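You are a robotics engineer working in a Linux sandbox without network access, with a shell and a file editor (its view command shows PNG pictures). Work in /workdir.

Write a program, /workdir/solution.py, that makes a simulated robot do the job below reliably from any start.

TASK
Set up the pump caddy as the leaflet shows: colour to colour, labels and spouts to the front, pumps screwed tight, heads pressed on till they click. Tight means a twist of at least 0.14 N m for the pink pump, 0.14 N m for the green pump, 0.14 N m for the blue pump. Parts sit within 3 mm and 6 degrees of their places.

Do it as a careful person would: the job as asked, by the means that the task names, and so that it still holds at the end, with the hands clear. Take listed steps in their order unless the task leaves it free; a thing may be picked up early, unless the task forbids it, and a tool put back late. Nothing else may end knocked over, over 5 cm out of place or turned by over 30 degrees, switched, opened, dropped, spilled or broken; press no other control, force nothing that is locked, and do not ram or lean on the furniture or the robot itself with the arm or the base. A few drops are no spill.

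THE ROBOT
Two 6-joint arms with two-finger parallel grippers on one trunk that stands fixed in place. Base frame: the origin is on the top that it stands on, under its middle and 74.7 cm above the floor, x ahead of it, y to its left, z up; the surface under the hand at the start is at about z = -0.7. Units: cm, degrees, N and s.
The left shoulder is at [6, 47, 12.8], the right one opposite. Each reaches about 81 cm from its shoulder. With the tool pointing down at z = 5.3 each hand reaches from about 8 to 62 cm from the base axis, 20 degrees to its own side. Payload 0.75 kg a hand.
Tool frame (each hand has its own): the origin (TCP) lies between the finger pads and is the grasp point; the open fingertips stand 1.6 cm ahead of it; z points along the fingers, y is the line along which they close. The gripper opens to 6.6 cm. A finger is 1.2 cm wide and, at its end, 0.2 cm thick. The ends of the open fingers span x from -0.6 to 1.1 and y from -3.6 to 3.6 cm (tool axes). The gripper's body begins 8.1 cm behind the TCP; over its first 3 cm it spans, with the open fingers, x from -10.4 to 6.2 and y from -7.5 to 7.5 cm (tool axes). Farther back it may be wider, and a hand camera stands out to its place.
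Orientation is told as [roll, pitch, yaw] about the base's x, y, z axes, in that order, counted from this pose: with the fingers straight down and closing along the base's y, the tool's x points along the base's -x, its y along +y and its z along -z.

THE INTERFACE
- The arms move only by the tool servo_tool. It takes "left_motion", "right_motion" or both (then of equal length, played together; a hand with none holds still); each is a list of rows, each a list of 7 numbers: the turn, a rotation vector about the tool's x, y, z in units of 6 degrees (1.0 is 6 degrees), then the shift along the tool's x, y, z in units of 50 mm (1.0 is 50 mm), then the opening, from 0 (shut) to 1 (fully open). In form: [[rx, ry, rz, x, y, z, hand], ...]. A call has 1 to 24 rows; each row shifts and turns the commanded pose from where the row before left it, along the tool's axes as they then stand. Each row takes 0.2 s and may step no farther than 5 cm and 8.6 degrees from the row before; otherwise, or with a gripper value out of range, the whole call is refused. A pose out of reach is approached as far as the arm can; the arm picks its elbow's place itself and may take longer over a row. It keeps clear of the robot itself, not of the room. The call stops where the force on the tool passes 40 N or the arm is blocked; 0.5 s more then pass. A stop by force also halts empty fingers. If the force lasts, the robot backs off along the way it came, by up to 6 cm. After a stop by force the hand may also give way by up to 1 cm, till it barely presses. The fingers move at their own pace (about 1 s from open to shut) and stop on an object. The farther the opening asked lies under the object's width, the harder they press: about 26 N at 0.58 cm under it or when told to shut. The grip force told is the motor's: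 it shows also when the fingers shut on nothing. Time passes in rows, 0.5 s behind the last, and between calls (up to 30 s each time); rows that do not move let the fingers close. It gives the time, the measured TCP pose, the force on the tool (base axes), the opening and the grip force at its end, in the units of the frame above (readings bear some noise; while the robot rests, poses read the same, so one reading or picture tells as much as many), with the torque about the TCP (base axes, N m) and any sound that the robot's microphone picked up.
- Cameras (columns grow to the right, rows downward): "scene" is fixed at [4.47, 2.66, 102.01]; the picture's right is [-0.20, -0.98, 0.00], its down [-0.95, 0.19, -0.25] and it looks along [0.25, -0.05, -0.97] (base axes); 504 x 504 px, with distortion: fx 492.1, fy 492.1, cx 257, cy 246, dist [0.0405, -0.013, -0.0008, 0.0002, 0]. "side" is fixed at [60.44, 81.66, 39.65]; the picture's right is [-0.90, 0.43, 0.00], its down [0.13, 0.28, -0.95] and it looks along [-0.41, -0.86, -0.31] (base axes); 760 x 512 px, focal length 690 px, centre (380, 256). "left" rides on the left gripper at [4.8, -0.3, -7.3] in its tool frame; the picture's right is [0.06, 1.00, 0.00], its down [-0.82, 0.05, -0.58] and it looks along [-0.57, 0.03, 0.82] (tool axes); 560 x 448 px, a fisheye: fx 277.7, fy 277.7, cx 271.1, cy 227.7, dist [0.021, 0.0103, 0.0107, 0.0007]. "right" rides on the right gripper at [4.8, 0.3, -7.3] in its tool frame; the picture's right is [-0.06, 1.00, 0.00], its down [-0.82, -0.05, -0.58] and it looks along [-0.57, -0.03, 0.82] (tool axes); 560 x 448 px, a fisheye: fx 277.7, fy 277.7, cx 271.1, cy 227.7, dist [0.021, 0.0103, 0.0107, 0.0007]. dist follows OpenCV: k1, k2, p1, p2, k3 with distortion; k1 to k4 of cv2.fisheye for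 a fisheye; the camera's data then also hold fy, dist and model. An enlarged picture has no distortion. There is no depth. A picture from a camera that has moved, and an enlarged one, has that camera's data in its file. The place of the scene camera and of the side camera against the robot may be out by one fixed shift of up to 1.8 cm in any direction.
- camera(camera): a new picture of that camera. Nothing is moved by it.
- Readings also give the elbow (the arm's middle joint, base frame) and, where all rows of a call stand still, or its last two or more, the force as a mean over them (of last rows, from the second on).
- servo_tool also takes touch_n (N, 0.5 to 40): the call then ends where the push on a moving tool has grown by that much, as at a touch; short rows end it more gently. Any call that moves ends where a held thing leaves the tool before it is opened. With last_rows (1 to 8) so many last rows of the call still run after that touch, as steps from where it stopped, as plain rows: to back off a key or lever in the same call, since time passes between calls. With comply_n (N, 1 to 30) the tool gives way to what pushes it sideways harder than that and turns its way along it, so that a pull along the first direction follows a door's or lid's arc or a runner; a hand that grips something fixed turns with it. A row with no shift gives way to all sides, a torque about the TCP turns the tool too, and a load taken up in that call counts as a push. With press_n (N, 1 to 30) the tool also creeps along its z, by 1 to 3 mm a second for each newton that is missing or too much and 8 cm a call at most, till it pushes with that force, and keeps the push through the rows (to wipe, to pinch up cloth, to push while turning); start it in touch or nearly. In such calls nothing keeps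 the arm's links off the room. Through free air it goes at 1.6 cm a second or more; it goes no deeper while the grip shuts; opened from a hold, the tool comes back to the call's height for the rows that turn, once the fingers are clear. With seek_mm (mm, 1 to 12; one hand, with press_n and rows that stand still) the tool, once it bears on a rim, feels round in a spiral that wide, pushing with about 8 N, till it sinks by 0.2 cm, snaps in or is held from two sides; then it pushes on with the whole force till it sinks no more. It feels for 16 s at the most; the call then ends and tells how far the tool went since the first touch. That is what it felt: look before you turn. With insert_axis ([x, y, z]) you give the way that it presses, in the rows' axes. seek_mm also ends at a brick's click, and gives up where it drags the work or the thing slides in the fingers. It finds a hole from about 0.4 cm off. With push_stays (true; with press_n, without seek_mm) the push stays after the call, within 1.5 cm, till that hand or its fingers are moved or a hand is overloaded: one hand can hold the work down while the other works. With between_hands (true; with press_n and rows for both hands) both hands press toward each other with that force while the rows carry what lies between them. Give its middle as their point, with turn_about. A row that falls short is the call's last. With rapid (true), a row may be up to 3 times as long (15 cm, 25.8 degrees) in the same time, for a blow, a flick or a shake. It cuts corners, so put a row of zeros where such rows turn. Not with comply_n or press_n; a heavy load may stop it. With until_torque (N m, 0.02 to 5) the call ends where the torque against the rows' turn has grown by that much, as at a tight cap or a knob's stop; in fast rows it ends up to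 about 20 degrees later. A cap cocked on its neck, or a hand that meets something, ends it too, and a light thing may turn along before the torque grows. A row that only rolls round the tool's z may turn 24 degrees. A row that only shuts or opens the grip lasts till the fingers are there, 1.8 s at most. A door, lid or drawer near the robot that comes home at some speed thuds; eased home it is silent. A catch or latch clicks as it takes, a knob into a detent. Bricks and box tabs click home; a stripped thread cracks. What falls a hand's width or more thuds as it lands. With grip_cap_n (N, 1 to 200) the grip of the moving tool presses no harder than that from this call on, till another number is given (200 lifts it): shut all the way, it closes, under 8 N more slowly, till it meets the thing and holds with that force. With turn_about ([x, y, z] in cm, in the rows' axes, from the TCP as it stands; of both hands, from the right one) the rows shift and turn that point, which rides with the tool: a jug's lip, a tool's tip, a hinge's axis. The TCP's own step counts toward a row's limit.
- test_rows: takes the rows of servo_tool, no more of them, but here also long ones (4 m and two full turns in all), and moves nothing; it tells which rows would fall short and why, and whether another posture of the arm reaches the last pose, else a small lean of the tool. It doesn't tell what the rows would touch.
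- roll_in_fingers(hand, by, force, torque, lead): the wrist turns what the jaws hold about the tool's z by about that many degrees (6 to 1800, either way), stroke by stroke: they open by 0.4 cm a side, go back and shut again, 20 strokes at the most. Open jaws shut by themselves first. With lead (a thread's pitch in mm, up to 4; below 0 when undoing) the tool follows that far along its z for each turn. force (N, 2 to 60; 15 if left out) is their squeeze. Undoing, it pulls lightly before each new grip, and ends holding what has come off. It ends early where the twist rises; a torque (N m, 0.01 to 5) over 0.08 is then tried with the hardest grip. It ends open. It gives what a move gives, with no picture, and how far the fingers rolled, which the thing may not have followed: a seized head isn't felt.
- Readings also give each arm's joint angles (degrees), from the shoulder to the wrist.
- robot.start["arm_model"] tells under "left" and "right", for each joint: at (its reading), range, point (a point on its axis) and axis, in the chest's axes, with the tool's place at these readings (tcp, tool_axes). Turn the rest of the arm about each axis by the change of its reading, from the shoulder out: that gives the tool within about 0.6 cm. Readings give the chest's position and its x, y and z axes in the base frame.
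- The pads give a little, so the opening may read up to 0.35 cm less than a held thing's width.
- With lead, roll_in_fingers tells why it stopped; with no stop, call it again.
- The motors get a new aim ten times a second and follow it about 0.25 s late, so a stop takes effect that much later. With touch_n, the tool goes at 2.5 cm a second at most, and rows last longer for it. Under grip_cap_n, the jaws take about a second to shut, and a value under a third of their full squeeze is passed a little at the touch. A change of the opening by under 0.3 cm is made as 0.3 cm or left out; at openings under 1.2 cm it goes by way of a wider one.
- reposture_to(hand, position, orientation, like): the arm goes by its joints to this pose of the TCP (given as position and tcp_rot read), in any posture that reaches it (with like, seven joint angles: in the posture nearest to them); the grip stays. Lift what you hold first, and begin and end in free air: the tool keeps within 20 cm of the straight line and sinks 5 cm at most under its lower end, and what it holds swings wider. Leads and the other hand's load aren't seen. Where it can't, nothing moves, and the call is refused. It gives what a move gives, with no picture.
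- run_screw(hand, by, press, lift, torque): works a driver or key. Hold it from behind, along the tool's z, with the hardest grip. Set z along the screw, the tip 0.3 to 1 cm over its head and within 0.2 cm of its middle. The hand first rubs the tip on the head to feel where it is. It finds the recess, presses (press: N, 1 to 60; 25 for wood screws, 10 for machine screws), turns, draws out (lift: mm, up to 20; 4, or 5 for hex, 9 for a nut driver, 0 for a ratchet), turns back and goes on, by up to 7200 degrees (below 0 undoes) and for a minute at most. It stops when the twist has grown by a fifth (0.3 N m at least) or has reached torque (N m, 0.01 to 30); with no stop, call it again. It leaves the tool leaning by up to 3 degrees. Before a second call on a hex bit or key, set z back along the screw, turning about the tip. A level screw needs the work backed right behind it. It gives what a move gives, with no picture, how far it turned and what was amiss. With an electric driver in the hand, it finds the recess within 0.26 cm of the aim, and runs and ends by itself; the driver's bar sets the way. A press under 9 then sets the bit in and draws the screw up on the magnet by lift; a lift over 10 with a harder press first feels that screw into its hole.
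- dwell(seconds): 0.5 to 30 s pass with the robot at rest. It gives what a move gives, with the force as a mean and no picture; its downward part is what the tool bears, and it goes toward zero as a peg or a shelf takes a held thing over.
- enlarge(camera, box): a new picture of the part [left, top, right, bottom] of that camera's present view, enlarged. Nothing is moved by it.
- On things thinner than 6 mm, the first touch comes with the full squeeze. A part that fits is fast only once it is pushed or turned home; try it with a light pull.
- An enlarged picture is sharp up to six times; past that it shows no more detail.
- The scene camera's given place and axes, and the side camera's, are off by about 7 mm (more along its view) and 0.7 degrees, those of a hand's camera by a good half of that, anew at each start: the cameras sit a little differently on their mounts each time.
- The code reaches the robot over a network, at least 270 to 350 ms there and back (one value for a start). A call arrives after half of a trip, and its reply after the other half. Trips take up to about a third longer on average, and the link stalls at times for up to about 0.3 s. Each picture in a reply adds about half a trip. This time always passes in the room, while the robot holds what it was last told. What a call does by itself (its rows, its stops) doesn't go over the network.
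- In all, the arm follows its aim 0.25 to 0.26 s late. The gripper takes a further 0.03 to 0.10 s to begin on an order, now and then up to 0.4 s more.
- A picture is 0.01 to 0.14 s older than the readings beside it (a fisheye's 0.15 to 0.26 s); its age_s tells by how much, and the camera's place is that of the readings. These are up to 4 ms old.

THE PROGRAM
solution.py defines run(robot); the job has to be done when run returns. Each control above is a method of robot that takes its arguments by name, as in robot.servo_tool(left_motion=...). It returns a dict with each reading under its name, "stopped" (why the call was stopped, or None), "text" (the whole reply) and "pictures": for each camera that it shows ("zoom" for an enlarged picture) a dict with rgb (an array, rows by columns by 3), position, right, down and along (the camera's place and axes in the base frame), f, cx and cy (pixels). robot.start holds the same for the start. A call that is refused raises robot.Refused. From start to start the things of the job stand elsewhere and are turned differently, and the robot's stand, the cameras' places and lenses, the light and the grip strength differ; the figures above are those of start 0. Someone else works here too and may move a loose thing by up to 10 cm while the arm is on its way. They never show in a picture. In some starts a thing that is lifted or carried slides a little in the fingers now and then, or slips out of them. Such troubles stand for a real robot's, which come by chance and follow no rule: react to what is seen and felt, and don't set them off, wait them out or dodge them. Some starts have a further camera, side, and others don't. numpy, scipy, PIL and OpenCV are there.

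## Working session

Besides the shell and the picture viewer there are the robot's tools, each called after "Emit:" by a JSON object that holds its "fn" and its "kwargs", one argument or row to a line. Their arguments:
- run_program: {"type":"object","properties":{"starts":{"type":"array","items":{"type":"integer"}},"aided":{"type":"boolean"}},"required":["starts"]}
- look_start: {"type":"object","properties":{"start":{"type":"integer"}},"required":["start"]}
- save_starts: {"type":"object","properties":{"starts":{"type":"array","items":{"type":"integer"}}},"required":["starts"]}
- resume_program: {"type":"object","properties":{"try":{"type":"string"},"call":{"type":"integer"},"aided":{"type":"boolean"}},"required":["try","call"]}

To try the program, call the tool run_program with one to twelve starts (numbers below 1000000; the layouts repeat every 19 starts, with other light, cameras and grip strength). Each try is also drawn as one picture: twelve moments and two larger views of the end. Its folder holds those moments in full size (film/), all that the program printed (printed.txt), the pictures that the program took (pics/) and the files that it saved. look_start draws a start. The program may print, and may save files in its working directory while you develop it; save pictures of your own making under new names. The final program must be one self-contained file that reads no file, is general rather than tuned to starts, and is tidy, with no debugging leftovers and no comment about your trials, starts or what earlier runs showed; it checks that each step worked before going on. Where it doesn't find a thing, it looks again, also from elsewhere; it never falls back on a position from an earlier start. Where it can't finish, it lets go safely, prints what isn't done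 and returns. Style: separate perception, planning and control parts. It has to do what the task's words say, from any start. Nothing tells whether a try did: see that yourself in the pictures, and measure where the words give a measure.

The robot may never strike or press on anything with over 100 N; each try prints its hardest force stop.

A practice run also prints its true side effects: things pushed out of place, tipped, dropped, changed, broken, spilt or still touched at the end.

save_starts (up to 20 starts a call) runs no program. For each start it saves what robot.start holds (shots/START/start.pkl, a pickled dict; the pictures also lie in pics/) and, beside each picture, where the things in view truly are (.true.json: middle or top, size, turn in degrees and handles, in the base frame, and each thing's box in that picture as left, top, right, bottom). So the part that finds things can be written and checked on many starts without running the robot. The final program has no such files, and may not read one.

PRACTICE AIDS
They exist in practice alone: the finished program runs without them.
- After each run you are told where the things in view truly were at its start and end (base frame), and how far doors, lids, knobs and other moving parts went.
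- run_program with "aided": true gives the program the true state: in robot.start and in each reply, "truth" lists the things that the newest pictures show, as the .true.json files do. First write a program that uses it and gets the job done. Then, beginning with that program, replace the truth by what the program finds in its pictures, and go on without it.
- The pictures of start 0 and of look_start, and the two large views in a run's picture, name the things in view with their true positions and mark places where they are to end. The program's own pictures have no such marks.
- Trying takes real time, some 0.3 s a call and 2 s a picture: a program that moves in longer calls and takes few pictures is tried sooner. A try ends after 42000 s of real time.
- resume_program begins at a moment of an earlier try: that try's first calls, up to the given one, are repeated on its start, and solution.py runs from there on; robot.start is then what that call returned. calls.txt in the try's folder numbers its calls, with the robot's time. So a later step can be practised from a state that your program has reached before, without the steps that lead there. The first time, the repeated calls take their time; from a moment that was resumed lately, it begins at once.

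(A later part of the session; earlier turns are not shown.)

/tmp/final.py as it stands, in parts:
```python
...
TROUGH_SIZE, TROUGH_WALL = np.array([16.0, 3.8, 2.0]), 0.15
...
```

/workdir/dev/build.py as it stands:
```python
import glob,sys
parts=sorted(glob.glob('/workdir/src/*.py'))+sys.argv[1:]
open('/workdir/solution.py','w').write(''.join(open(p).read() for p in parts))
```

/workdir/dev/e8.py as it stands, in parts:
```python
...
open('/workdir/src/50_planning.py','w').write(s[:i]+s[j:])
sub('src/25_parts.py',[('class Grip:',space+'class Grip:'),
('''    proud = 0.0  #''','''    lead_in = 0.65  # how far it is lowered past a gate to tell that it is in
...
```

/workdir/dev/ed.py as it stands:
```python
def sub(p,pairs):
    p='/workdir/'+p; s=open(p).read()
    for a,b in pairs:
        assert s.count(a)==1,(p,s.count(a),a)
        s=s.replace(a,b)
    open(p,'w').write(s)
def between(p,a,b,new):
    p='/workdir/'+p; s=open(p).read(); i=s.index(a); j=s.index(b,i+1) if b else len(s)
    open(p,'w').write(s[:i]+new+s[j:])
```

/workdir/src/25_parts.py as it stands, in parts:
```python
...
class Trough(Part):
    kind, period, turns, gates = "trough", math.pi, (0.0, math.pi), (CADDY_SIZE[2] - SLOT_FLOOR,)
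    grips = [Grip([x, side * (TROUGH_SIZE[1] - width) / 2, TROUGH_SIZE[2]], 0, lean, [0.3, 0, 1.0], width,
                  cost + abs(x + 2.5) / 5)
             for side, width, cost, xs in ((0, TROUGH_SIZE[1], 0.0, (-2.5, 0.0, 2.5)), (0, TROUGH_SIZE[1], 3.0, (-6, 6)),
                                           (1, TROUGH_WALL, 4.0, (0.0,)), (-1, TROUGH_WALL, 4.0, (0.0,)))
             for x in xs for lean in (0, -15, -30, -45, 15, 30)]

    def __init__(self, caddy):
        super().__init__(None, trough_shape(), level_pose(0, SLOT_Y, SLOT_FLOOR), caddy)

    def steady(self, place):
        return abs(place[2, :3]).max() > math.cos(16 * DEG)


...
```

Emit:
{"fn": "run_program", "kwargs": {
  "starts": [401,402,405,413,411,418,419,421,423,425]
}}

```text
start 401: the program ran to its end; ended at 747 s after 374 calls; force stops 0; side effects: none; picture: runs/028_start401/film.png
truly, at the start (base frame, cm): pink shampoo bottle middle [49.3, 18.7, 6.0], turned 6.0 degrees; green conditioner bottle middle [20.2, 16.7, 6.0], turned 150.0 degrees; blue body wash bottle middle [41.4, 16.7, 6.0], turned 76.0 degrees; drip trough middle [42.8, -6.3, 1.7], turned -94.0 degrees; pink pump middle [23.5, -30.4, 6.9], turned -94.0 degrees; pink pump head middle [29.6, -22.9, 1.9], turned -94.0 degrees; green pump middle [37.5, -31.5, 6.9], turned -94.0 degrees; green pump head middle [22.6, -22.4, 1.9], turned -94.0 degrees; blue pump middle [30.5, -31.0, 6.9], turned -94.0 degrees; blue pump head middle [38.1, -21.4, 1.9], turned 134.0 degrees; pump caddy middle [28.4, -5.2, 2.5], turned -94.0 degrees; caddy work board middle [44.3, -6.4, 4.5], turned -94.0 degrees; caddy leaflet middle [61.6, -1.7, 14.0], turned -94.0 degrees; orange coupling middle [33.4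, 36.2, 1.5], turned -102.0 degrees; green coupling middle [24.0, 36.9, 1.5], turned -102.0 degrees
truly, at the end (base frame, cm): pink shampoo bottle middle [31.6, 1.7, 6.8], turned -95.0 degrees; green conditioner bottle middle [30.9, -5.5, 6.8], turned -95.0 degrees; blue body wash bottle middle [30.5, -12.7, 6.8], turned -94.0 degrees; drip trough middle [24.8, -4.9, 4.3], turned -94.0 degrees; pink pump middle [23.5, -30.4, 6.9], turned -94.0 degrees; pink pump head middle [29.6, -22.9, 1.9], turned -94.0 degrees; green pump middle [37.5, -31.5, 6.9], turned -94.0 degrees; green pump head middle [22.6, -22.4, 1.9], turned -94.0 degrees; blue pump middle [30.5, -31.0, 6.9], turned -94.0 degrees; blue pump head middle [38.1, -21.4, 1.9], turned 134.0 degrees; blue pyjama shorts middle [27.6, -66.3, 3.1], its own corners (two of the hem, then the upper outer ends) [[26.2, -70.9, -0.1], [38.0, -71.2, 0.0], [40.2, -60.5, 0.3], [25.5, -56.8, 0.1]], the middle of its top edge [35.4, -64.7, 0.0], 19% lying open; blue coupling middle [29.2, 42.6, 1.5], turned -102.0 degrees; pink coupling middle [38.5, 41.9, 1.5], turned -102.0 degrees; green coupling middle [24.0, 36.9, 1.5], turned -102.0 degrees; dosing pump middle [50.6, 60.8, 6.2], turned -94.0 degrees; orange coupling middle [33.4, 36.2, 1.5], turned -102.0 degrees
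left: []

start 402: the program ran to its end; ended at 741 s after 405 calls; force stops 0; side effects: none; picture: runs/028_start402/film.png
truly, at the start (base frame, cm): pink shampoo bottle middle [13.3, 18.5, 4.9], turned 164.0 degrees; green conditioner bottle middle [43.5, -5.1, 5.8], turned 44.0 degrees; blue body wash bottle middle [44.0, 27.1, 5.8], turned -84.0 degrees; drip trough middle [42.9, 12.1, 1.6], turned 89.0 degrees; pink pump middle [24.8, -27.8, 6.8], turned -91.0 degrees; pink pump head middle [29.7, -18.1, 1.7], turned 156.0 degrees; green pump middle [38.8, -27.9, 6.8], turned -91.0 degrees; green pump head middle [23.4, -19.8, 1.7], turned -91.0 degrees; blue pump middle [31.8, -27.8, 6.8], turned -91.0 degrees; blue pump head middle [37.4, -19.9, 1.7], turned -91.0 degrees; pump caddy middle [28.1, -2.3, 2.4], turned -91.0 degrees; caddy work board middle [44.1, -2.5, 4.3], turned -91.0 degrees; caddy leaflet middle [61.0, 3.4, 13.8], turned -91.0 degrees; blue pyjama shorts middle [31.2, -63.2, 3.0], its own corners (two of the hem, then the upper outer ends) [[30.1, -68.0, -0.2], [42.0, -67.5, -0.2], [43.4, -56.7, 0.1], [28.5, -53.9, 0.0]], the middle of its top edge [38.9, -61.2, -0.2], 19% lying open; orange coupling middle [30.4, 39.4, 1.4], turned -99.0 degrees; green coupling middle [21.0, 39.5, 1.4], turned -99.0 degrees
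truly, at the end (base frame, cm): pink shampoo bottle middle [30.8, 4.8, 6.6], turned -91.0 degrees; green conditioner bottle middle [30.8, -2.4, 6.6], turned -91.0 degrees; blue body wash bottle middle [30.6, -9.5, 6.6], turned -90.0 degrees; drip trough middle [24.6, -2.3, 4.2], turned 89.0 degrees; pink pump middle [24.8, -27.8, 6.8], turned -91.0 degrees; pink pump head middle [29.7, -18.1, 1.7], turned 156.0 degrees; green pump middle [38.8, -27.9, 6.8], turned -91.0 degrees; green pump head middle [23.4, -19.8, 1.7], turned -91.0 degrees; blue pump middle [31.8, -27.8, 6.8], turned -91.0 degrees; blue pump head middle [38.1, -21.9, 1.4], turned -26.0 degrees; blue pyjama shorts middle [31.2, -63.2, 3.0], its own corners (two of the hem, then the upper outer ends) [[30.1, -68.0, -0.2], [42.0, -67.5, -0.2], [43.4, -56.7, 0.1], [28.5, -53.9, 0.0]], the middle of its top edge [38.9, -61.2, -0.2], 19% lying open; blue coupling middle [25.7, 45.5, 1.4], turned -99.0 degrees; pink coupling middle [35.1, 45.4, 1.4], turned -99.0 degrees; dosing pump middle [45.9, 65.0, 6.0], turned -91.0 degrees; orange coupling middle [30.4, 39.4, 1.4], turned -99.0 degrees; green coupling middle [21.0, 39.5, 1.4], turned -99.0 degrees
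Setback: the trough is not where it was.
left: []

start 405: the program ran to its end; ended at 707 s after 338 calls; force stops 0; side effects: none; picture: runs/028_start405/film.png
truly, at the start (base frame, cm): pink shampoo bottle middle [49.3, 28.0, 5.5], turned 33.0 degrees; green conditioner bottle middle [7.8, 28.2, 4.6], turned 69.0 degrees; blue body wash bottle middle [35.3, 33.9, 5.5], turned 109.0 degrees; drip trough middle [46.3, 12.1, 1.2], turned 125.0 degrees; pink pump middle [26.7, -17.5, 6.4], turned -92.0 degrees; pink pump head middle [32.6, -9.7, 1.4], turned -92.0 degrees; green pump middle [40.7, -18.0, 6.4], turned -92.0 degrees; green pump head middle [25.6, -9.4, 1.4], turned -92.0 degrees; blue pump middle [33.7, -17.8, 6.4], turned -92.0 degrees; blue pump head middle [39.6, -10.0, 1.4], turned -92.0 degrees; pump caddy middle [30.7, 7.9, 2.0], turned -92.0 degrees; caddy work board middle [46.7, 7.2, 4.0], turned -92.0 degrees; caddy leaflet middle [63.8, 12.5, 13.5], turned -92.0 degrees; orange coupling middle [34.3, 49.5, 1.0], turned -100.0 degrees; green coupling middle [24.9, 49.9, 1.0], turned -100.0 degrees; inlet block middle [51.0, 52.6, 4.1], turned -92.0 degrees
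truly, at the end (base frame, cm): pink shampoo bottle middle [33.6, 15.0, 6.3], turned -92.0 degrees; green conditioner bottle middle [33.3, 7.8, 6.3], turned -92.0 degrees; blue body wash bottle middle [33.0, 0.6, 6.3], turned -92.0 degrees; drip trough middle [27.3, 8.1, 3.8], turned 88.0 degrees; pink pump middle [26.7, -17.5, 6.4], turned -92.0 degrees; pink pump head middle [32.6, -9.7, 1.4], turned -92.0 degrees; green pump middle [40.7, -18.0, 6.4], turned -92.0 degrees; green pump head middle [25.6, -9.4, 1.4], turned -92.0 degrees; blue pump middle [33.7, -17.8, 6.4], turned -92.0 degrees; blue pump head middle [39.6, -10.0, 1.4], turned -92.0 degrees; blue pyjama shorts middle [32.0, -53.1, 2.6], its own corners (two of the hem, then the upper outer ends) [[30.8, -57.8, -0.5], [42.6, -57.8, -0.5], [44.4, -46.9, -0.2], [29.6, -43.7, -0.4]], the middle of its top edge [39.7, -51.3, -0.5], 19% lying open; blue coupling middle [29.9, 55.7, 1.0], turned -100.0 degrees; green coupling middle [24.9, 49.9, 1.0], turned -100.0 degrees; orange coupling middle [34.3, 49.5, 1.0], turned -100.0 degrees; pink coupling middle [39.3, 55.3, 1.0], turned -100.0 degrees; inlet block middle [51.0, 52.6, 4.1], turned -92.0 degrees
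Setback: the left arm was stopped on its way: stopped in row 15 (left hand): the held thing left the tool; the commanded pose is now the measured one.
left: []

start 413: the program ran to its end; ended at 947 s after 513 calls; force stops 0; side effects: pumps drip was dropped, not set down; pumps blue bottle was dropped, not set down; picture: runs/028_start413/film.png
truly, at the start (base frame, cm): pink shampoo bottle middle [12.9, 17.7, 1.5], turned 133.0 degrees; green conditioner bottle middle [36.3, 27.4, 5.2], turned -176.0 degrees; blue body wash bottle middle [45.5, 28.4, 5.2], turned -60.0 degrees; drip trough middle [47.5, -7.9, 0.9], turned -90.0 degrees; pink pump middle [24.3, -25.8, 6.1], turned -93.0 degrees; pink pump head middle [30.2, -18.1, 1.1], turned -93.0 degrees; green pump middle [38.3, -26.4, 6.1], turned -93.0 degrees; green pump head middle [21.3, -19.0, 1.1], turned -55.0 degrees; blue pump middle [31.3, -26.1, 6.1], turned -93.0 degrees; blue pump head middle [37.2, -18.4, 1.1], turned -93.0 degrees; pump caddy middle [28.4, -0.5, 1.7], turned -93.0 degrees; caddy work board middle [44.4, -1.2, 3.7], turned -93.0 degrees; caddy leaflet middle [61.5, 4.1, 13.2], turned -93.0 degrees; orange coupling middle [32.2, 41.2, 0.7], turned -101.0 degrees; green coupling middle [22.8, 41.6, 0.7], turned -101.0 degrees; inlet block middle [48.9, 44.2, 3.8], turned -93.0 degrees
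truly, at the end (base frame, cm): pink shampoo bottle middle [31.4, 6.5, 6.0], turned -92.0 degrees; green conditioner bottle middle [31.1, -0.7, 6.0], turned -92.0 degrees; blue body wash bottle middle [30.7, -7.8, 6.0], turned -92.0 degrees; drip trough middle [25.0, -0.2, 3.5], turned -93.0 degrees; pink pump middle [24.3, -25.8, 6.1], turned -93.0 degrees; pink pump head middle [30.2, -18.1, 1.1], turned -93.0 degrees; green pump middle [38.3, -26.4, 6.1], turned -93.0 degrees; green pump head middle [21.3, -19.0, 1.1], turned -55.0 degrees; blue pump middle [31.3, -26.1, 6.1], turned -93.0 degrees; blue pump head middle [37.2, -18.4, 1.1], turned -93.0 degrees; blue pyjama shorts middle [29.4, -61.5, 2.3], its own corners (two of the hem, then the upper outer ends) [[28.2, -66.2, -0.9], [40.0, -66.1, -0.9], [41.9, -55.3, -0.5], [27.1, -52.1, -0.7]], the middle of its top edge [37.2, -59.7, -0.8], 19% lying open; blue coupling middle [27.8, 47.4, 0.7], turned -101.0 degrees; pink coupling middle [37.2, 46.9, 0.7], turned -101.0 degrees; green coupling middle [22.8, 41.6, 0.7], turned -101.0 degrees; orange coupling middle [32.2, 41.2, 0.7], turned -101.0 degrees; dosing pump middle [48.6, 66.2, 5.4], turned -93.0 degrees
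Setback: the trough is not where it was.
Setback: the trough does not sit right.
left: []

start 411: the program ran to its end; ended at 715 s after 376 calls; force stops 0; side effects: none; picture: runs/028_start411/film.png
truly, at the start (base frame, cm): pink shampoo bottle middle [50.6, 20.2, 5.7], turned 33.0 degrees; green conditioner bottle middle [21.4, 17.0, 5.7], turned -12.0 degrees; blue body wash bottle middle [46.3, 5.9, 5.7], turned -61.0 degrees; drip trough middle [45.9, -7.4, 1.4], turned 67.0 degrees; pink pump middle [23.8, -31.4, 6.6], turned -96.0 degrees; pink pump head middle [29.9, -24.5, 1.6], turned 140.0 degrees; green pump middle [37.7, -32.8, 6.6], turned -96.0 degrees; green pump head middle [23.1, -23.3, 1.6], turned -96.0 degrees; blue pump middle [30.8, -32.1, 6.6], turned -96.0 degrees; blue pump head middle [37.0, -24.7, 1.6], turned -96.0 degrees; pump caddy middle [29.3, -6.3, 2.2], turned -96.0 degrees; caddy work board middle [45.2, -7.9, 4.2], turned -96.0 degrees; caddy leaflet middle [62.6, -3.6, 13.7], turned -96.0 degrees; orange coupling middle [35.2, 35.0, 1.2], turned -104.0 degrees; green coupling middle [25.9, 36.0, 1.2], turned -104.0 degrees; inlet block middle [52.1, 37.2, 4.3], turned -96.0 degrees
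truly, at the end (base frame, cm): pink shampoo bottle middle [32.5, 0.5, 6.5], turned -95.0 degrees; green conditioner bottle middle [31.8, -6.5, 6.5], turned -95.0 degrees; blue body wash bottle middle [31.1, -13.7, 6.5], turned -96.0 degrees; drip trough middle [25.7, -6.1, 4.0], turned 84.0 degrees; pink pump middle [23.8, -31.4, 6.6], turned -96.0 degrees; pink pump head middle [29.9, -24.5, 1.6], turned 140.0 degrees; green pump middle [37.7, -32.8, 6.6], turned -96.0 degrees; green pump head middle [23.1, -23.3, 1.6], turned -96.0 degrees; blue pump middle [30.8, -32.1, 6.6], turned -96.0 degrees; blue pump head middle [37.0, -24.7, 1.6], turned -96.0 degrees; blue pyjama shorts middle [27.0, -67.3, 2.8], its own corners (two of the hem, then the upper outer ends) [[25.5, -72.0, -0.4], [37.3, -72.5, -0.4], [39.8, -61.8, 0.0], [25.2, -57.8, -0.2]], the middle of its top edge [34.9, -65.9, -0.4], 19% lying open; blue coupling middle [31.1, 41.5, 1.2], turned -104.0 degrees; green coupling middle [25.9, 36.0, 1.2], turned -104.0 degrees; pink coupling middle [40.5, 40.6, 1.2], turned -104.0 degrees; orange coupling middle [35.2, 35.0, 1.2], turned -104.0 degrees; dosing pump middle [53.0, 59.2, 5.9], turned -96.0 degrees
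left: []

start 418: the program ran to its end; ended at 751 s after 402 calls; force stops 0; side effects: none; picture: runs/028_start418/film.png
truly, at the start (base frame, cm): pink shampoo bottle middle [31.1, 24.8, 5.4], turned -28.0 degrees; green conditioner bottle middle [39.6, 11.2, 5.4], turned -67.0 degrees; blue body wash bottle middle [42.5, 31.8, 2.6], turned 99.0 degrees; drip trough middle [43.8, -5.8, 1.2], turned -99.0 degrees; pink pump middle [22.7, -28.5, 6.4], turned -99.0 degrees; pink pump head middle [29.3, -21.4, 1.3], turned -99.0 degrees; green pump middle [36.5, -30.5, 6.4], turned -99.0 degrees; green pump head middle [22.4, -20.3, 1.3], turned -99.0 degrees; blue pump middle [29.6, -29.5, 6.4], turned -99.0 degrees; blue pump head middle [36.2, -22.4, 1.3], turned -99.0 degrees; pump caddy middle [29.4, -3.7, 2.0], turned -99.0 degrees; caddy work board middle [45.2, -6.1, 3.9], turned -99.0 degrees; caddy leaflet middle [62.8, -2.6, 13.4], turned -99.0 degrees; orange coupling middle [37.5, 37.3, 1.0], turned -106.0 degrees; green coupling middle [28.2, 38.7, 1.0], turned -106.0 degrees; inlet block middle [54.4, 38.6, 4.1], turned -99.0 degrees
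truly, at the end (base frame, cm): pink shampoo bottle middle [31.0, 24.8, 5.4], turned -28.0 degrees; green conditioner bottle middle [39.6, 11.2, 5.4], turned -67.0 degrees; blue body wash bottle middle [42.5, 31.8, 2.6], turned 99.0 degrees; drip trough middle [37.7, -3.2, 1.2], turned -99.0 degrees; pink pump middle [22.7, -28.5, 6.4], turned -99.0 degrees; pink pump head middle [29.3, -21.4, 1.3], turned -99.0 degrees; green pump middle [36.5, -30.5, 6.4], turned -99.0 degrees; green pump head middle [22.4, -20.3, 1.3], turned -99.0 degrees; blue pump middle [29.6, -29.5, 6.4], turned -99.0 degrees; blue pump head middle [36.2, -22.4, 1.3], turned -99.0 degrees; blue pyjama shorts middle [24.1, -64.5, 2.6], its own corners (two of the hem, then the upper outer ends) [[22.4, -69.0, -0.6], [34.1, -70.2, -0.6], [37.1, -59.6, -0.3], [22.7, -54.9, -0.4]], the middle of its top edge [32.0, -63.5, -0.6], 19% lying open; blue coupling middle [33.7, 43.9, 1.0], turned -106.0 degrees; green coupling middle [28.2, 38.7, 1.0], turned -106.0 degrees; pink coupling middle [43.0, 42.5, 1.0], turned -106.0 degrees; orange coupling middle [37.5, 37.3, 1.0], turned -106.0 degrees; dosing pump middle [56.4, 60.5, 5.6], turned -99.0 degrees
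Setback: the trough is not where it was.
Setback: the trough does not sit right.
Setback: the trough is not where it was.
Setback: the trough does not sit right.
Setback: the trough has not come with the fingers.
Setback: the trough is not where it was.
Setback: the trough has not come with the fingers.
Setback: the trough does not sit right.
Setback: the trough has not come with the fingers.
left: ['trough', 'pink bottle', 'green bottle', 'blue bottle']

start 419: the program ran to its end; ended at 807 s after 394 calls; force stops 0; side effects: none; picture: runs/028_start419/film.png
truly, at the start (base frame, cm): pink shampoo bottle middle [38.1, -11.4, 6.1], turned -149.0 degrees; green conditioner bottle middle [9.0, 14.1, 5.2], turned -112.0 degrees; blue body wash bottle middle [35.8, 30.9, 3.3], turned -22.0 degrees; drip trough middle [39.5, 2.1, 1.8], turned 57.0 degrees; pink pump middle [19.5, -31.0, 7.0], turned -94.0 degrees; pink pump head middle [25.5, -23.4, 2.0], turned -94.0 degrees; green pump middle [33.5, -31.9, 7.0], turned -94.0 degrees; green pump head middle [18.5, -23.0, 2.0], turned -94.0 degrees; blue pump middle [26.5, -31.5, 7.0], turned -94.0 degrees; blue pump head middle [32.5, -23.9, 2.0], turned -94.0 degrees; inlet block middle [45.5, 38.4, 4.7], turned -94.0 degrees; dosing pump middle [45.7, 60.5, 6.3], turned -94.0 degrees; pink coupling middle [33.8, 41.4, 1.6], turned -102.0 degrees; tube chart middle [60.7, 51.0, 14.1], turned -94.0 degrees; orange coupling middle [28.7, 35.8, 1.6], turned -102.0 degrees; blue coupling middle [24.4, 42.0, 1.6], turned -102.0 degrees
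truly, at the end (base frame, cm): pink shampoo bottle middle [27.2, 1.2, 6.9], turned -93.0 degrees; green conditioner bottle middle [26.6, -5.9, 6.9], turned -94.0 degrees; blue body wash bottle middle [26.3, -13.1, 6.9], turned -93.0 degrees; drip trough middle [20.6, -5.6, 4.4], turned 87.0 degrees; pink pump middle [19.5, -31.0, 7.0], turned -94.0 degrees; pink pump head middle [25.5, -23.4, 2.0], turned -94.0 degrees; green pump middle [33.5, -31.9, 7.0], turned -94.0 degrees; green pump head middle [18.5, -23.0, 2.0], turned -94.0 degrees; blue pump middle [26.5, -31.5, 7.0], turned -94.0 degrees; blue pump head middle [32.5, -23.9, 2.0], turned -94.0 degrees; blue pyjama shorts middle [23.9, -66.8, 3.2], its own corners (two of the hem, then the upper outer ends) [[22.6, -71.5, 0.1], [34.4, -71.7, 0.1], [36.5, -60.9, 0.4], [21.7, -57.4, 0.2]], the middle of its top edge [31.7, -65.2, 0.1], 19% lying open; dosing pump middle [45.7, 60.5, 6.3], turned -94.0 degrees; blue coupling middle [24.4, 42.0, 1.6], turned -102.0 degrees; pink coupling middle [33.8, 41.4, 1.6], turned -102.0 degrees; orange coupling middle [28.7, 35.8, 1.6], turned -102.0 degrees; green coupling middle [19.3, 36.4, 1.6], turned -102.0 degrees
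left: []

start 421: the program ran to its end; ended at 677 s after 368 calls; force stops 0; side effects: none; picture: runs/028_start421/film.png
truly, at the start (base frame, cm): pink shampoo bottle middle [13.3, 18.5, 4.9], turned 164.0 degrees; green conditioner bottle middle [43.5, -5.1, 5.8], turned 44.0 degrees; blue body wash bottle middle [44.0, 27.1, 5.8], turned -84.0 degrees; drip trough middle [42.9, 12.1, 1.6], turned 89.0 degrees; pink pump middle [24.8, -27.8, 6.8], turned -91.0 degrees; pink pump head middle [29.7, -18.1, 1.7], turned 156.0 degrees; green pump middle [38.8, -27.9, 6.8], turned -91.0 degrees; green pump head middle [23.4, -19.8, 1.7], turned -91.0 degrees; blue pump middle [31.8, -27.8, 6.8], turned -91.0 degrees; blue pump head middle [37.4, -19.9, 1.7], turned -91.0 degrees; pump caddy middle [28.1, -2.3, 2.4], turned -91.0 degrees; caddy work board middle [44.1, -2.5, 4.3], turned -91.0 degrees; caddy leaflet middle [61.0, 3.4, 13.8], turned -91.0 degrees; orange coupling middle [30.4, 39.4, 1.4], turned -99.0 degrees; green coupling middle [21.0, 39.5, 1.4], turned -99.0 degrees; inlet block middle [47.0, 43.0, 4.5], turned -91.0 degrees
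truly, at the end (base frame, cm): pink shampoo bottle middle [30.8, 4.9, 6.6], turned -91.0 degrees; green conditioner bottle middle [30.7, -2.4, 6.6], turned -91.0 degrees; blue body wash bottle middle [30.6, -9.6, 6.6], turned -91.0 degrees; drip trough middle [24.7, -2.4, 4.2], turned 89.0 degrees; pink pump middle [24.8, -27.8, 6.8], turned -91.0 degrees; pink pump head middle [29.7, -18.1, 1.7], turned 156.0 degrees; green pump middle [38.8, -27.9, 6.8], turned -91.0 degrees; green pump head middle [23.4, -19.8, 1.7], turned -91.0 degrees; blue pump middle [31.8, -27.8, 6.8], turned -91.0 degrees; blue pump head middle [37.4, -19.9, 1.7], turned -91.0 degrees; blue pyjama shorts middle [31.2, -63.2, 3.0], its own corners (two of the hem, then the upper outer ends) [[30.1, -68.0, -0.2], [42.0, -67.5, -0.2], [43.4, -56.7, 0.1], [28.5, -53.9, 0.0]], the middle of its top edge [38.9, -61.2, -0.2], 19% lying open; blue coupling middle [25.7, 45.5, 1.4], turned -99.0 degrees; pink coupling middle [35.1, 45.4, 1.4], turned -99.0 degrees; dosing pump middle [45.9, 65.0, 6.0], turned -91.0 degrees; orange coupling middle [30.4, 39.4, 1.4], turned -99.0 degrees; green coupling middle [21.0, 39.5, 1.4], turned -99.0 degrees
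Setback: the fingers met something on their way to the green bottle.
left: []

start 423: the program ran to its end; ended at 743 s after 341 calls; force stops 0; side effects: none; picture: runs/028_start423/film.png
truly, at the start (base frame, cm): pink shampoo bottle middle [43.4, 32.4, 6.0], turned -6.0 degrees; green conditioner bottle middle [29.3, 25.2, 6.0], turned 42.0 degrees; blue body wash bottle middle [26.8, 41.7, 3.2], turned -75.0 degrees; drip trough middle [41.4, 4.4, 1.7], turned 94.0 degrees; pink pump middle [27.9, -21.8, 6.9], turned -89.0 degrees; pink pump head middle [33.2, -13.7, 1.9], turned -89.0 degrees; green pump middle [41.9, -21.5, 6.9], turned -89.0 degrees; green pump head middle [26.3, -13.8, 1.9], turned -89.0 degrees; blue pump middle [34.9, -21.6, 6.9], turned -89.0 degrees; blue pump head middle [40.2, -13.5, 1.9], turned -89.0 degrees; pump caddy middle [30.3, 3.8, 2.5], turned -89.0 degrees; caddy work board middle [46.3, 4.1, 4.5], turned -89.0 degrees; caddy leaflet middle [63.0, 10.5, 14.0], turned -89.0 degrees; orange coupling middle [31.2, 45.5, 1.5], turned -97.0 degrees; inlet block middle [47.7, 49.7, 4.6], turned -89.0 degrees; green coupling middle [21.0, 45.3, 1.5], turned -111.0 degrees
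truly, at the end (base frame, cm): pink shampoo bottle middle [43.4, 32.4, 6.0], turned -6.0 degrees; green conditioner bottle middle [29.3, 25.2, 6.0], turned 42.0 degrees; blue body wash bottle middle [26.8, 41.7, 3.2], turned -75.0 degrees; drip trough middle [38.4, 0.9, 2.6], turned 91.0 degrees; pink pump middle [27.9, -21.8, 6.9], turned -89.0 degrees; pink pump head middle [33.2, -13.7, 1.9], turned -89.0 degrees; green pump middle [41.9, -21.5, 6.9], turned -89.0 degrees; green pump head middle [26.2, -13.8, 1.9], turned -89.0 degrees; blue pump middle [34.9, -21.6, 6.9], turned -89.0 degrees; blue pump head middle [40.2, -13.5, 1.9], turned -89.0 degrees; blue pyjama shorts middle [35.5, -57.0, 3.1], its own corners (two of the hem, then the upper outer ends) [[34.5, -61.8, -0.1], [46.3, -61.0, -0.1], [47.5, -50.0, 0.3], [32.5, -47.8, 0.1]], the middle of its top edge [43.1, -54.7, 0.0], 19% lying open; blue coupling middle [26.4, 51.4, 1.5], turned -97.0 degrees; pink coupling middle [35.8, 51.7, 1.5], turned -97.0 degrees; orange coupling middle [31.2, 45.5, 1.5], turned -97.0 degrees; green coupling middle [21.0, 45.3, 1.5], turned -111.0 degrees; inlet block middle [47.7, 49.7, 4.6], turned -89.0 degrees
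Setback: the trough is not where it was.
Setback: the trough is not where it was.
Setback: the trough is not where it was.
Setback: the trough has not come with the fingers.
Setback: the trough is not where it was.
Setback: the trough has not come with the fingers.
Setback: the left arm cannot reach there.
Setback: the trough has not come with the fingers.
left: ['trough', 'pink bottle', 'green bottle', 'blue bottle']

start 425: the program ran to its end; ended at 661 s after 304 calls; force stops 0; side effects: none; picture: runs/028_start425/film.png
truly, at the start (base frame, cm): pink shampoo bottle middle [45.6, 13.7, 6.1], turned 2.0 degrees; green conditioner bottle middle [22.2, 23.2, 6.1], turned -179.0 degrees; blue body wash bottle middle [38.5, 12.1, 6.1], turned 76.0 degrees; drip trough middle [41.5, -4.6, 1.9], turned -94.0 degrees; pink pump middle [22.2, -28.9, 7.1], turned -94.0 degrees; pink pump head middle [28.3, -21.3, 2.0], turned -94.0 degrees; green pump middle [36.2, -29.8, 7.1], turned -94.0 degrees; green pump head middle [21.3, -20.8, 2.0], turned -94.0 degrees; blue pump middle [29.2, -29.4, 7.1], turned -94.0 degrees; blue pump head middle [36.3, -20.3, 2.0], turned 117.0 degrees; pump caddy middle [27.0, -3.6, 2.7], turned -94.0 degrees; caddy work board middle [43.0, -4.8, 4.6], turned -94.0 degrees; caddy leaflet middle [60.2, 0.1, 14.1], turned -94.0 degrees; blue pyjama shorts middle [26.5, -64.7, 3.2], its own corners (two of the hem, then the upper outer ends) [[25.1, -69.3, 0.1], [36.9, -69.6, 0.1], [39.1, -58.8, 0.4], [24.3, -55.2, 0.3]], the middle of its top edge [34.3, -63.1, 0.1], 19% lying open; orange coupling middle [31.8, 37.9, 1.7], turned -102.0 degrees
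truly, at the end (base frame, cm): pink shampoo bottle middle [30.2, 3.4, 6.9], turned -93.0 degrees; green conditioner bottle middle [29.5, -3.7, 6.9], turned -94.0 degrees; blue body wash bottle middle [29.2, -11.1, 6.9], turned -94.0 degrees; drip trough middle [23.6, -3.4, 4.5], turned -94.0 degrees; pink pump middle [22.2, -28.9, 7.1], turned -94.0 degrees; pink pump head middle [28.3, -21.3, 2.0], turned -94.0 degrees; green pump middle [36.2, -29.8, 7.1], turned -94.0 degrees; green pump head middle [21.3, -20.8, 2.0], turned -94.0 degrees; blue pump middle [29.2, -29.4, 7.1], turned -94.0 degrees; blue pump head middle [36.3, -20.3, 2.0], turned 117.0 degrees; blue pyjama shorts middle [26.5, -64.7, 3.2], its own corners (two of the hem, then the upper outer ends) [[25.1, -69.3, 0.1], [36.9, -69.6, 0.1], [39.1, -58.8, 0.4], [24.3, -55.2, 0.3]], the middle of its top edge [34.3, -63.1, 0.1], 19% lying open; blue coupling middle [27.5, 44.2, 1.7], turned -102.0 degrees; pink coupling middle [36.9, 43.5, 1.7], turned -102.0 degrees; green coupling middle [22.4, 38.5, 1.7], turned -102.0 degrees; dosing pump middle [48.9, 62.5, 6.3], turned -94.0 degrees; orange coupling middle [31.8, 37.9, 1.7], turned -102.0 degrees
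left: []
```

```bash
cd /workdir; for n in 418 423; do echo "== $n"; grep -E "LEG|TROUBLE|DROP|examine|gripped|along" runs/028_start$n/log.txt | cut -c1-130 | head -32; done
```

```text
== 418
[53 126] LEG trough right lean 0 at [-2.50  0.00  2.00] cost 0.10 True [ 0.00 -3.43  2.60]
[62 146] gripped trough 3.74 26.8
[65 151] DROP trough [-1.16 -0.25  5.74]
[66 153] TROUBLE trough the right arm was stopped on its way: dropped
[77 173] examine trough (array([-2.23,  8.77, -0.07]), array([ 0.00, -0.00,  1.00]))
[77 173] LEG trough right lean 0 at [ 0.00 -1.82  2.00] cost -1.79 True [ 0.00 -3.43  2.60]
[86 191] gripped trough 0.0 21.3
[89 193] along? trough [-0.02  0.09  0.25]
[90 197] DROP trough [-2.45  7.09  6.12]
[91 198] TROUBLE trough the right arm was stopped on its way: dropped
[103 214] along? trough [ 0.01 -0.24 -0.45]
[108 221] along? trough [ 0.01 -0.24 -0.47]
[113 228] along? trough [-0.11 -0.05 -0.67]
[128 256] examine trough (array([-2.10,  8.20, -0.04]), array([ 0.00, -0.00,  1.00]))
[128 256] LEG trough right lean -15 at [ 0.00 -1.82  2.00] cost -1.61 True [ 0.00 -3.43  2.60]
[130 259] TROUBLE trough the trough is not where it was
[140 279] examine trough (array([-2.10,  8.20, -0.03]), array([-0.00,  0.00,  1.00]))
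[140 279] LEG trough right lean 0 at [ 0.00  1.82  2.00] cost -1.61 True [ 0.00 -3.43  2.60]
[148 295] gripped trough 0.0 21.4
[151 298] along? trough [-0.02 -0.20  0.53]
[165 323] along? trough None
[167 325] TROUBLE trough the trough does not sit right
[178 347] examine trough (array([-0.24, -4.39,  3.79]), array([ 0.00, -0.00,  1.00]))
[180 358] examine trough (array([-0.56, -3.43,  3.69]), array([-0.00, -0.00,  1.00]))
[182 363] examine trough (array([ 0.61, -4.87,  3.77]), array([-0.00, -0.01,  1.00]))
[188 375] examine trough (array([-2.13,  8.20, -0.03]), array([ 0.00, -0.00,  1.00]))
[188 375] LEG trough left lean -15 at [ 0.00  1.82  2.00] cost -1.50 True [ 0.00 -3.43  2.60]
[190 379] TROUBLE trough the trough is not where it was
[201 402] examine trough (array([-2.08,  8.23, -0.01]), array([-0.00,  0.00,  1.00]))
[201 402] LEG trough right lean 0 at [ 0.00 -1.82  2.00] cost -1.44 True [ 0.00 -3.43  2.60]
[208 414] gripped trough 0.0 18.4
[211 416] along? trough [-0.13  0.19  0.66]
== 423
[52 114] LEG trough left lean 0 at [-2.50  0.00  2.00] cost 0.10 True [ 0.00 -3.43  2.60]
[56 125] TROUBLE trough the trough is not where it was
[68 149] examine trough (array([ 5.68, 11.75, -0.03]), array([ 0.00,  0.00,  1.00]))
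[68 149] LEG trough right lean 0 at [-2.50  0.00  2.00] cost 0.24 True [ 0.00 -3.43  2.60]
[79 175] gripped trough 3.72 32.6
[82 180] DROP trough [ 1.81  3.54  6.81]
[83 182] TROUBLE trough the right arm was stopped on its way: dropped
[96 206] examine trough None
[98 212] examine trough (array([ 3.36,  8.19, -0.24]), array([-0.00, -0.00,  1.00]))
[98 212] LEG trough right lean -15 at [ 0.00 -1.82  2.00] cost -1.61 True [ 0.00 -3.43  2.60]
[103 231] TROUBLE trough the trough is not where it was
[115 255] examine trough None
[117 261] examine trough (array([ 2.41,  8.18, -0.28]), array([-0.00, -0.00,  1.00]))
[119 268] examine trough None
[127 290] examine trough None
[129 296] examine trough (array([ 2.17,  8.23, -0.31]), array([-0.00, -0.00,  1.00]))
[129 296] LEG trough left lean -15 at [ 0.00  1.82  2.00] cost -1.60 True [ 0.00 -3.43  2.60]
[131 302] TROUBLE trough the trough is not where it was
[142 323] examine trough None
[144 329] examine trough (array([ 2.47,  8.19, -0.22]), array([-0.00, -0.00,  1.00]))
[146 336] examine trough None
[150 347] examine trough None
[152 353] examine trough None
[154 360] examine trough None
[160 379] examine trough None
[162 385] examine trough (array([ 2.25,  8.24, -0.24]), array([-0.00,  0.00,  1.00]))
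[162 385] LEG trough left lean 0 at [ 0.00  1.82  2.00] cost -1.47 True [ 0.00 -3.43  2.60]
[172 404] gripped trough 0.0 26.1
[175 406] along? trough [ 0.31  0.32 -0.72]
[175 406] TROUBLE trough the trough has not come with the fingers
[183 419] DROP trough [ 1.46  8.85 -0.31]
[191 429] along? trough [ 0.03 -0.14 -0.12]
```

```bash
cd /workdir && ls runs/028_start418/pics | grep -E "^(12[6-9]|13[0-1]|14[0-9]|15[0-2])_.*(left|right).png" | tr '\n' ' '; cd dev; python3 kv.py 028_start418 3 420 0 128,130,144,149,151,140 && cp ../v/a.png ../v/b.png && python3 kv.py 028_start423 3 420 0 96,98,117 && python3 -c "
import cv2,numpy as np
a,b=cv2.imread('../v/b.png'),cv2.imread('../v/a.png'); cv2.imwrite('../v/a.png',np.vstack([a,b]))"
```

```text
127_right.png 142_right.png Traceback (most recent call last):
  File "/workdir/dev/kv.py", line 24, in <module>
    ims.append(overlay(L,es,3 if int(crop) else 2,int(crop)) if es else np.ascontiguousarray(list(L[c][2]['pictures'].values())[0]['rgb'][...,::-1]))
                                                                                             ~~~~~~~~~~~~~~~~~~~~~~~~~~~~~~~~~~^^^
IndexError: list index out of range
```

```bash
cd /workdir/dev; python3 - <<'E'
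from ed import *
sub('dev/kv.py',[("    ims=[]\n","    ims=[]; calls=[max(k for k in range(c+1) if L[k][2].get('pictures')) for c in calls]\n")])
E
python3 kv.py 028_start418 3 420 0 128,130,144,149,151,140 && cp ../v/a.png ../v/b.png && python3 kv.py 028_start423 3 420 0 96,98,117 && python3 -c "
import cv2,numpy as np
a,b=cv2.imread('../v/b.png'),cv2.imread('../v/a.png'); cv2.imwrite('../v/a.png',np.vstack([a,b]))"; grep -E "^\[(130|14[1-9]|15[0-9]|16[0-7]) " ../runs/028_start418/log.txt | cut -c1-130
```

```text
[130 259] fix right sup 0.78 n 162 [-0.03 -0.01  0.01  0.03  0.00 -0.03]
[130 259] measure trough sup 0.43 n 43 [ 0.02  0.01 -0.02  0.00  0.00  0.22] at [-2.09  8.20 -0.06]
[130 259] measure trough sup 0.43 n 43 [ 0.02  0.01 -0.01  0.00  0.00  0.22] at [-2.08  8.20 -0.05]
[130 259] measure trough sup 0.53 n 52 [-0.16 -0.05  1.07 -0.73 -9.96 -0.13] at [-2.27  8.15  1.03]
[130 259] TROUBLE trough the trough is not where it was
[143 287] fix right sup 0.77 n 165 [ 0.00 -0.03  0.04  0.09  0.19  0.03]
[143 287] measure trough sup 0.45 n 48 [-0.14  0.48  0.11  0.02 -0.03  0.80] at [-2.23  8.69  0.07]
[143 287] measure trough sup 0.18 n 17 [-0.17 -0.06  0.02  0.00  0.01 -9.53] at [-2.26  8.14 -0.02]
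[143 287] measure trough sup 0.65 n 68 [-0.29  0.72  0.62 -0.99  3.50  1.16] at [-2.39  8.93  0.59]
[145 289] fix right sup 0.74 n 140 [ 0.00  0.06  0.03 -0.07  0.13  0.01]
[145 289] measure trough sup 0.68 n 70 [-0.03  0.19  0.04  0.00  0.02  0.36] at [-2.41  9.12  0.63]
[145 289] measure trough sup 0.73 n 74 [-0.05  0.04  0.06 -0.00 -0.00 -2.00] at [-2.43  8.97  0.65]
[145 289] measure trough sup 0.82 n 80 [-0.33  0.31  0.67 -3.07  2.42 -0.92] at [-2.71  9.23  1.26]
[146 292] push left [-0.06 -0.03  0.14 -0.10  0.21  0.06] F [2.5, 1.7, 2.9] w 1.75
[147 294] push left [-0.10 -0.04  0.11 -0.14  0.21 -0.34] F [4.7, 4.0, 8.6] w 1.78
[147 294] settled 0 [-0.10 -0.04  0.11 -0.14  0.21 -0.34]
[148 295] gripped trough 0.0 21.4
[149 295] measure trough sup 0.59 n 45 [-0.01 -0.03 -0.28  0.24 -0.55 -0.79] at [-2.40  9.09  0.35]
[149 295] measure trough sup 0.63 n 45 [ 0.23  0.25  0.38  0.21 -3.64 -1.53] at [-2.16  9.37  1.00]
[149 295] fix right sup 0.92 n 86 [-0.00 -0.03 -0.02  0.10 -0.01 -0.03]
[151 298] measure trough sup 0.00 n 23 [-0.03  0.01  0.28 -0.34  0.58 -0.86] at [-2.42  9.12  3.14]
[151 298] measure trough sup 0.00 n 35 [-0.30 -0.06  0.77 -1.00  4.09 -4.72] at [-2.69  9.05  3.63]
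[151 298] fix right sup 0.83 n 135 [ 0.02 -0.00  0.02 -0.02 -0.02 -0.02]
[151 298] measure trough sup 0.49 n 24 [ 0.06 -0.28  0.31  0.01  0.11 -3.97] at [-2.31  8.82  3.19]
[151 298] measure trough sup 0.48 n 24 [ 0.39 -0.36  0.17  0.01  0.07 -4.53] at [-1.98  8.74  3.05]
[151 298] measure trough sup 0.83 n 39 [-0.02 -0.20  0.53 -2.30  5.25 -4.96] at [-2.39  8.90  3.41]
[151 298] along? trough [-0.02 -0.20  0.53]
[154 308] measure trough sup 0.00 n 20 [ 0.00 -0.16 -0.15 -0.21  0.19 -0.67] at [ 0.04 -3.51  5.29]
[154 308] measure trough sup 0.72 n 42 [-0.05 -0.37  0.24 -0.62 -0.01 -0.44] at [-0.02 -3.72  5.68]
[154 308] fix right sup 0.81 n 70 [ 0.05  0.02  0.01  0.03 -0.07 -0.03]
[156 310] measure trough sup 0.00 n 22 [ 0.00 -0.11  0.02 -0.02 -0.03 -0.17] at [ 0.07 -3.66  4.45]
[156 310] measure trough sup 0.00 n 36 [-0.02 -0.09  0.82  0.31 -0.14 -0.19] at [ 0.05 -3.64  5.25]
[156 310] fix right sup 0.83 n 94 [ 0.01 -0.01 -0.03  0.01 -0.04  0.04]
[159 315] settled 2 [ 0.03  0.05  0.01  0.04  0.09 -0.01]
[160 317] push left [-0.04  0.07  0.08  0.01 -0.07 -0.09] F [0.2, -1.0, 1.5] w 0.0
[160 317] sunk to [ 0.04 -0.07  0.27] of 0.35
[161 318] push left [-0.02  0.02 -0.04  0.03 -0.01 -0.02] F [0.5, 2.0, 3.1] w 0.0
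[161 318] sunk to [ 0.02 -0.02 -0.06] of -0.10
[165 323] fix right sup 0.86 n 118 [-0.01 -0.00 -0.00  0.05 -0.02 -0.03]
[165 323] measure trough sup 0.44 n 36 [ 0.00 -0.12  0.04  0.00 -0.01  0.05] at [-0.05 -3.53  4.31]
[165 323] measure trough sup 0.44 n 36 [ 0.00 -0.12  0.05  0.00 -0.01  0.05] at [-0.04 -3.53  4.32]
[165 323] measure trough sup 0.57 n 50 [ 0.00  0.00  0.82  2.47 -0.22  0.05] at [-0.04 -3.41  5.09]
[165 323] along? trough None
[167 325] fix right sup 0.86 n 149 [-0.01  0.02  0.01 -0.00  0.05 -0.01]
[167 325] measure trough sup 0.47 n 43 [ 0.58 -0.07 -0.02  0.01 -0.06  1.21] at [ 0.58 -3.50  2.51]
[167 325] measure trough sup 1.00 n 88 [ 1.27 -0.17  0.74  0.00 -0.12  0.05] at [ 1.27 -3.60  3.28]
[167 325] inserted trough False True [ 1.27 -3.60  3.28]
[167 325] TROUBLE trough the trough does not sit right
```

View /workdir/v/a.png

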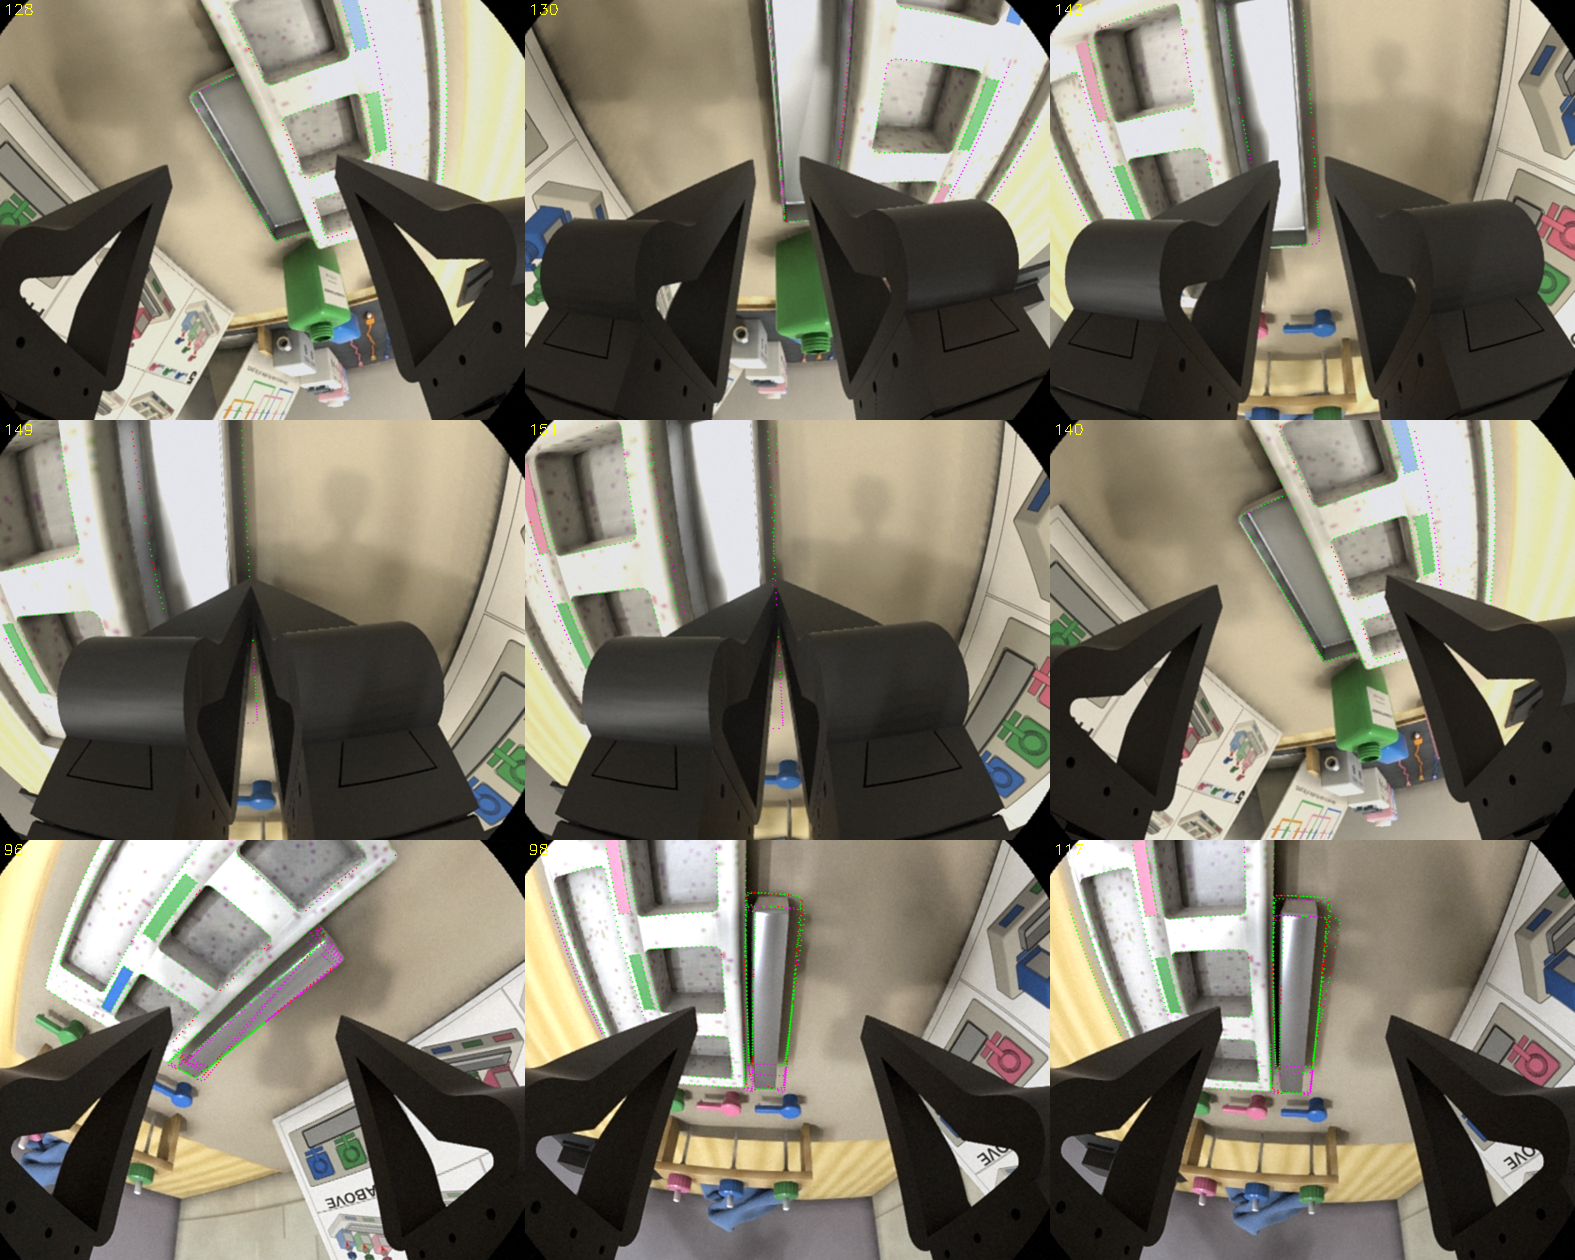

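```bash
cd /workdir/dev && python3 - <<'E'
from ed import *
sub('src/25_parts.py',[("(1, TROUGH_WALL, 4.0, (0.0,)), (-1, TROUGH_WALL, 4.0, (0.0,)))","(1, TROUGH_WALL, 4.0, (-2.5,)), (-1, TROUGH_WALL, 4.0, (-2.5,)))")])
E
cd .. && python3 dev/final.py /tmp/f.py && python3 dev/build.py dev/rec.py; du -sh runs; df -h /workdir | tail -1
```

```text
lines 2686 leftovers []
long [(594, 121)]
unused ['_']
 unused in turn_told_by {'points'}
 unused in steady {'place'}
 unused in shows_to {'others', 'eye'}
 unused in look_round {'eye'}
17G	runs
/dev/vda        252G   19G   63G  23% /
```

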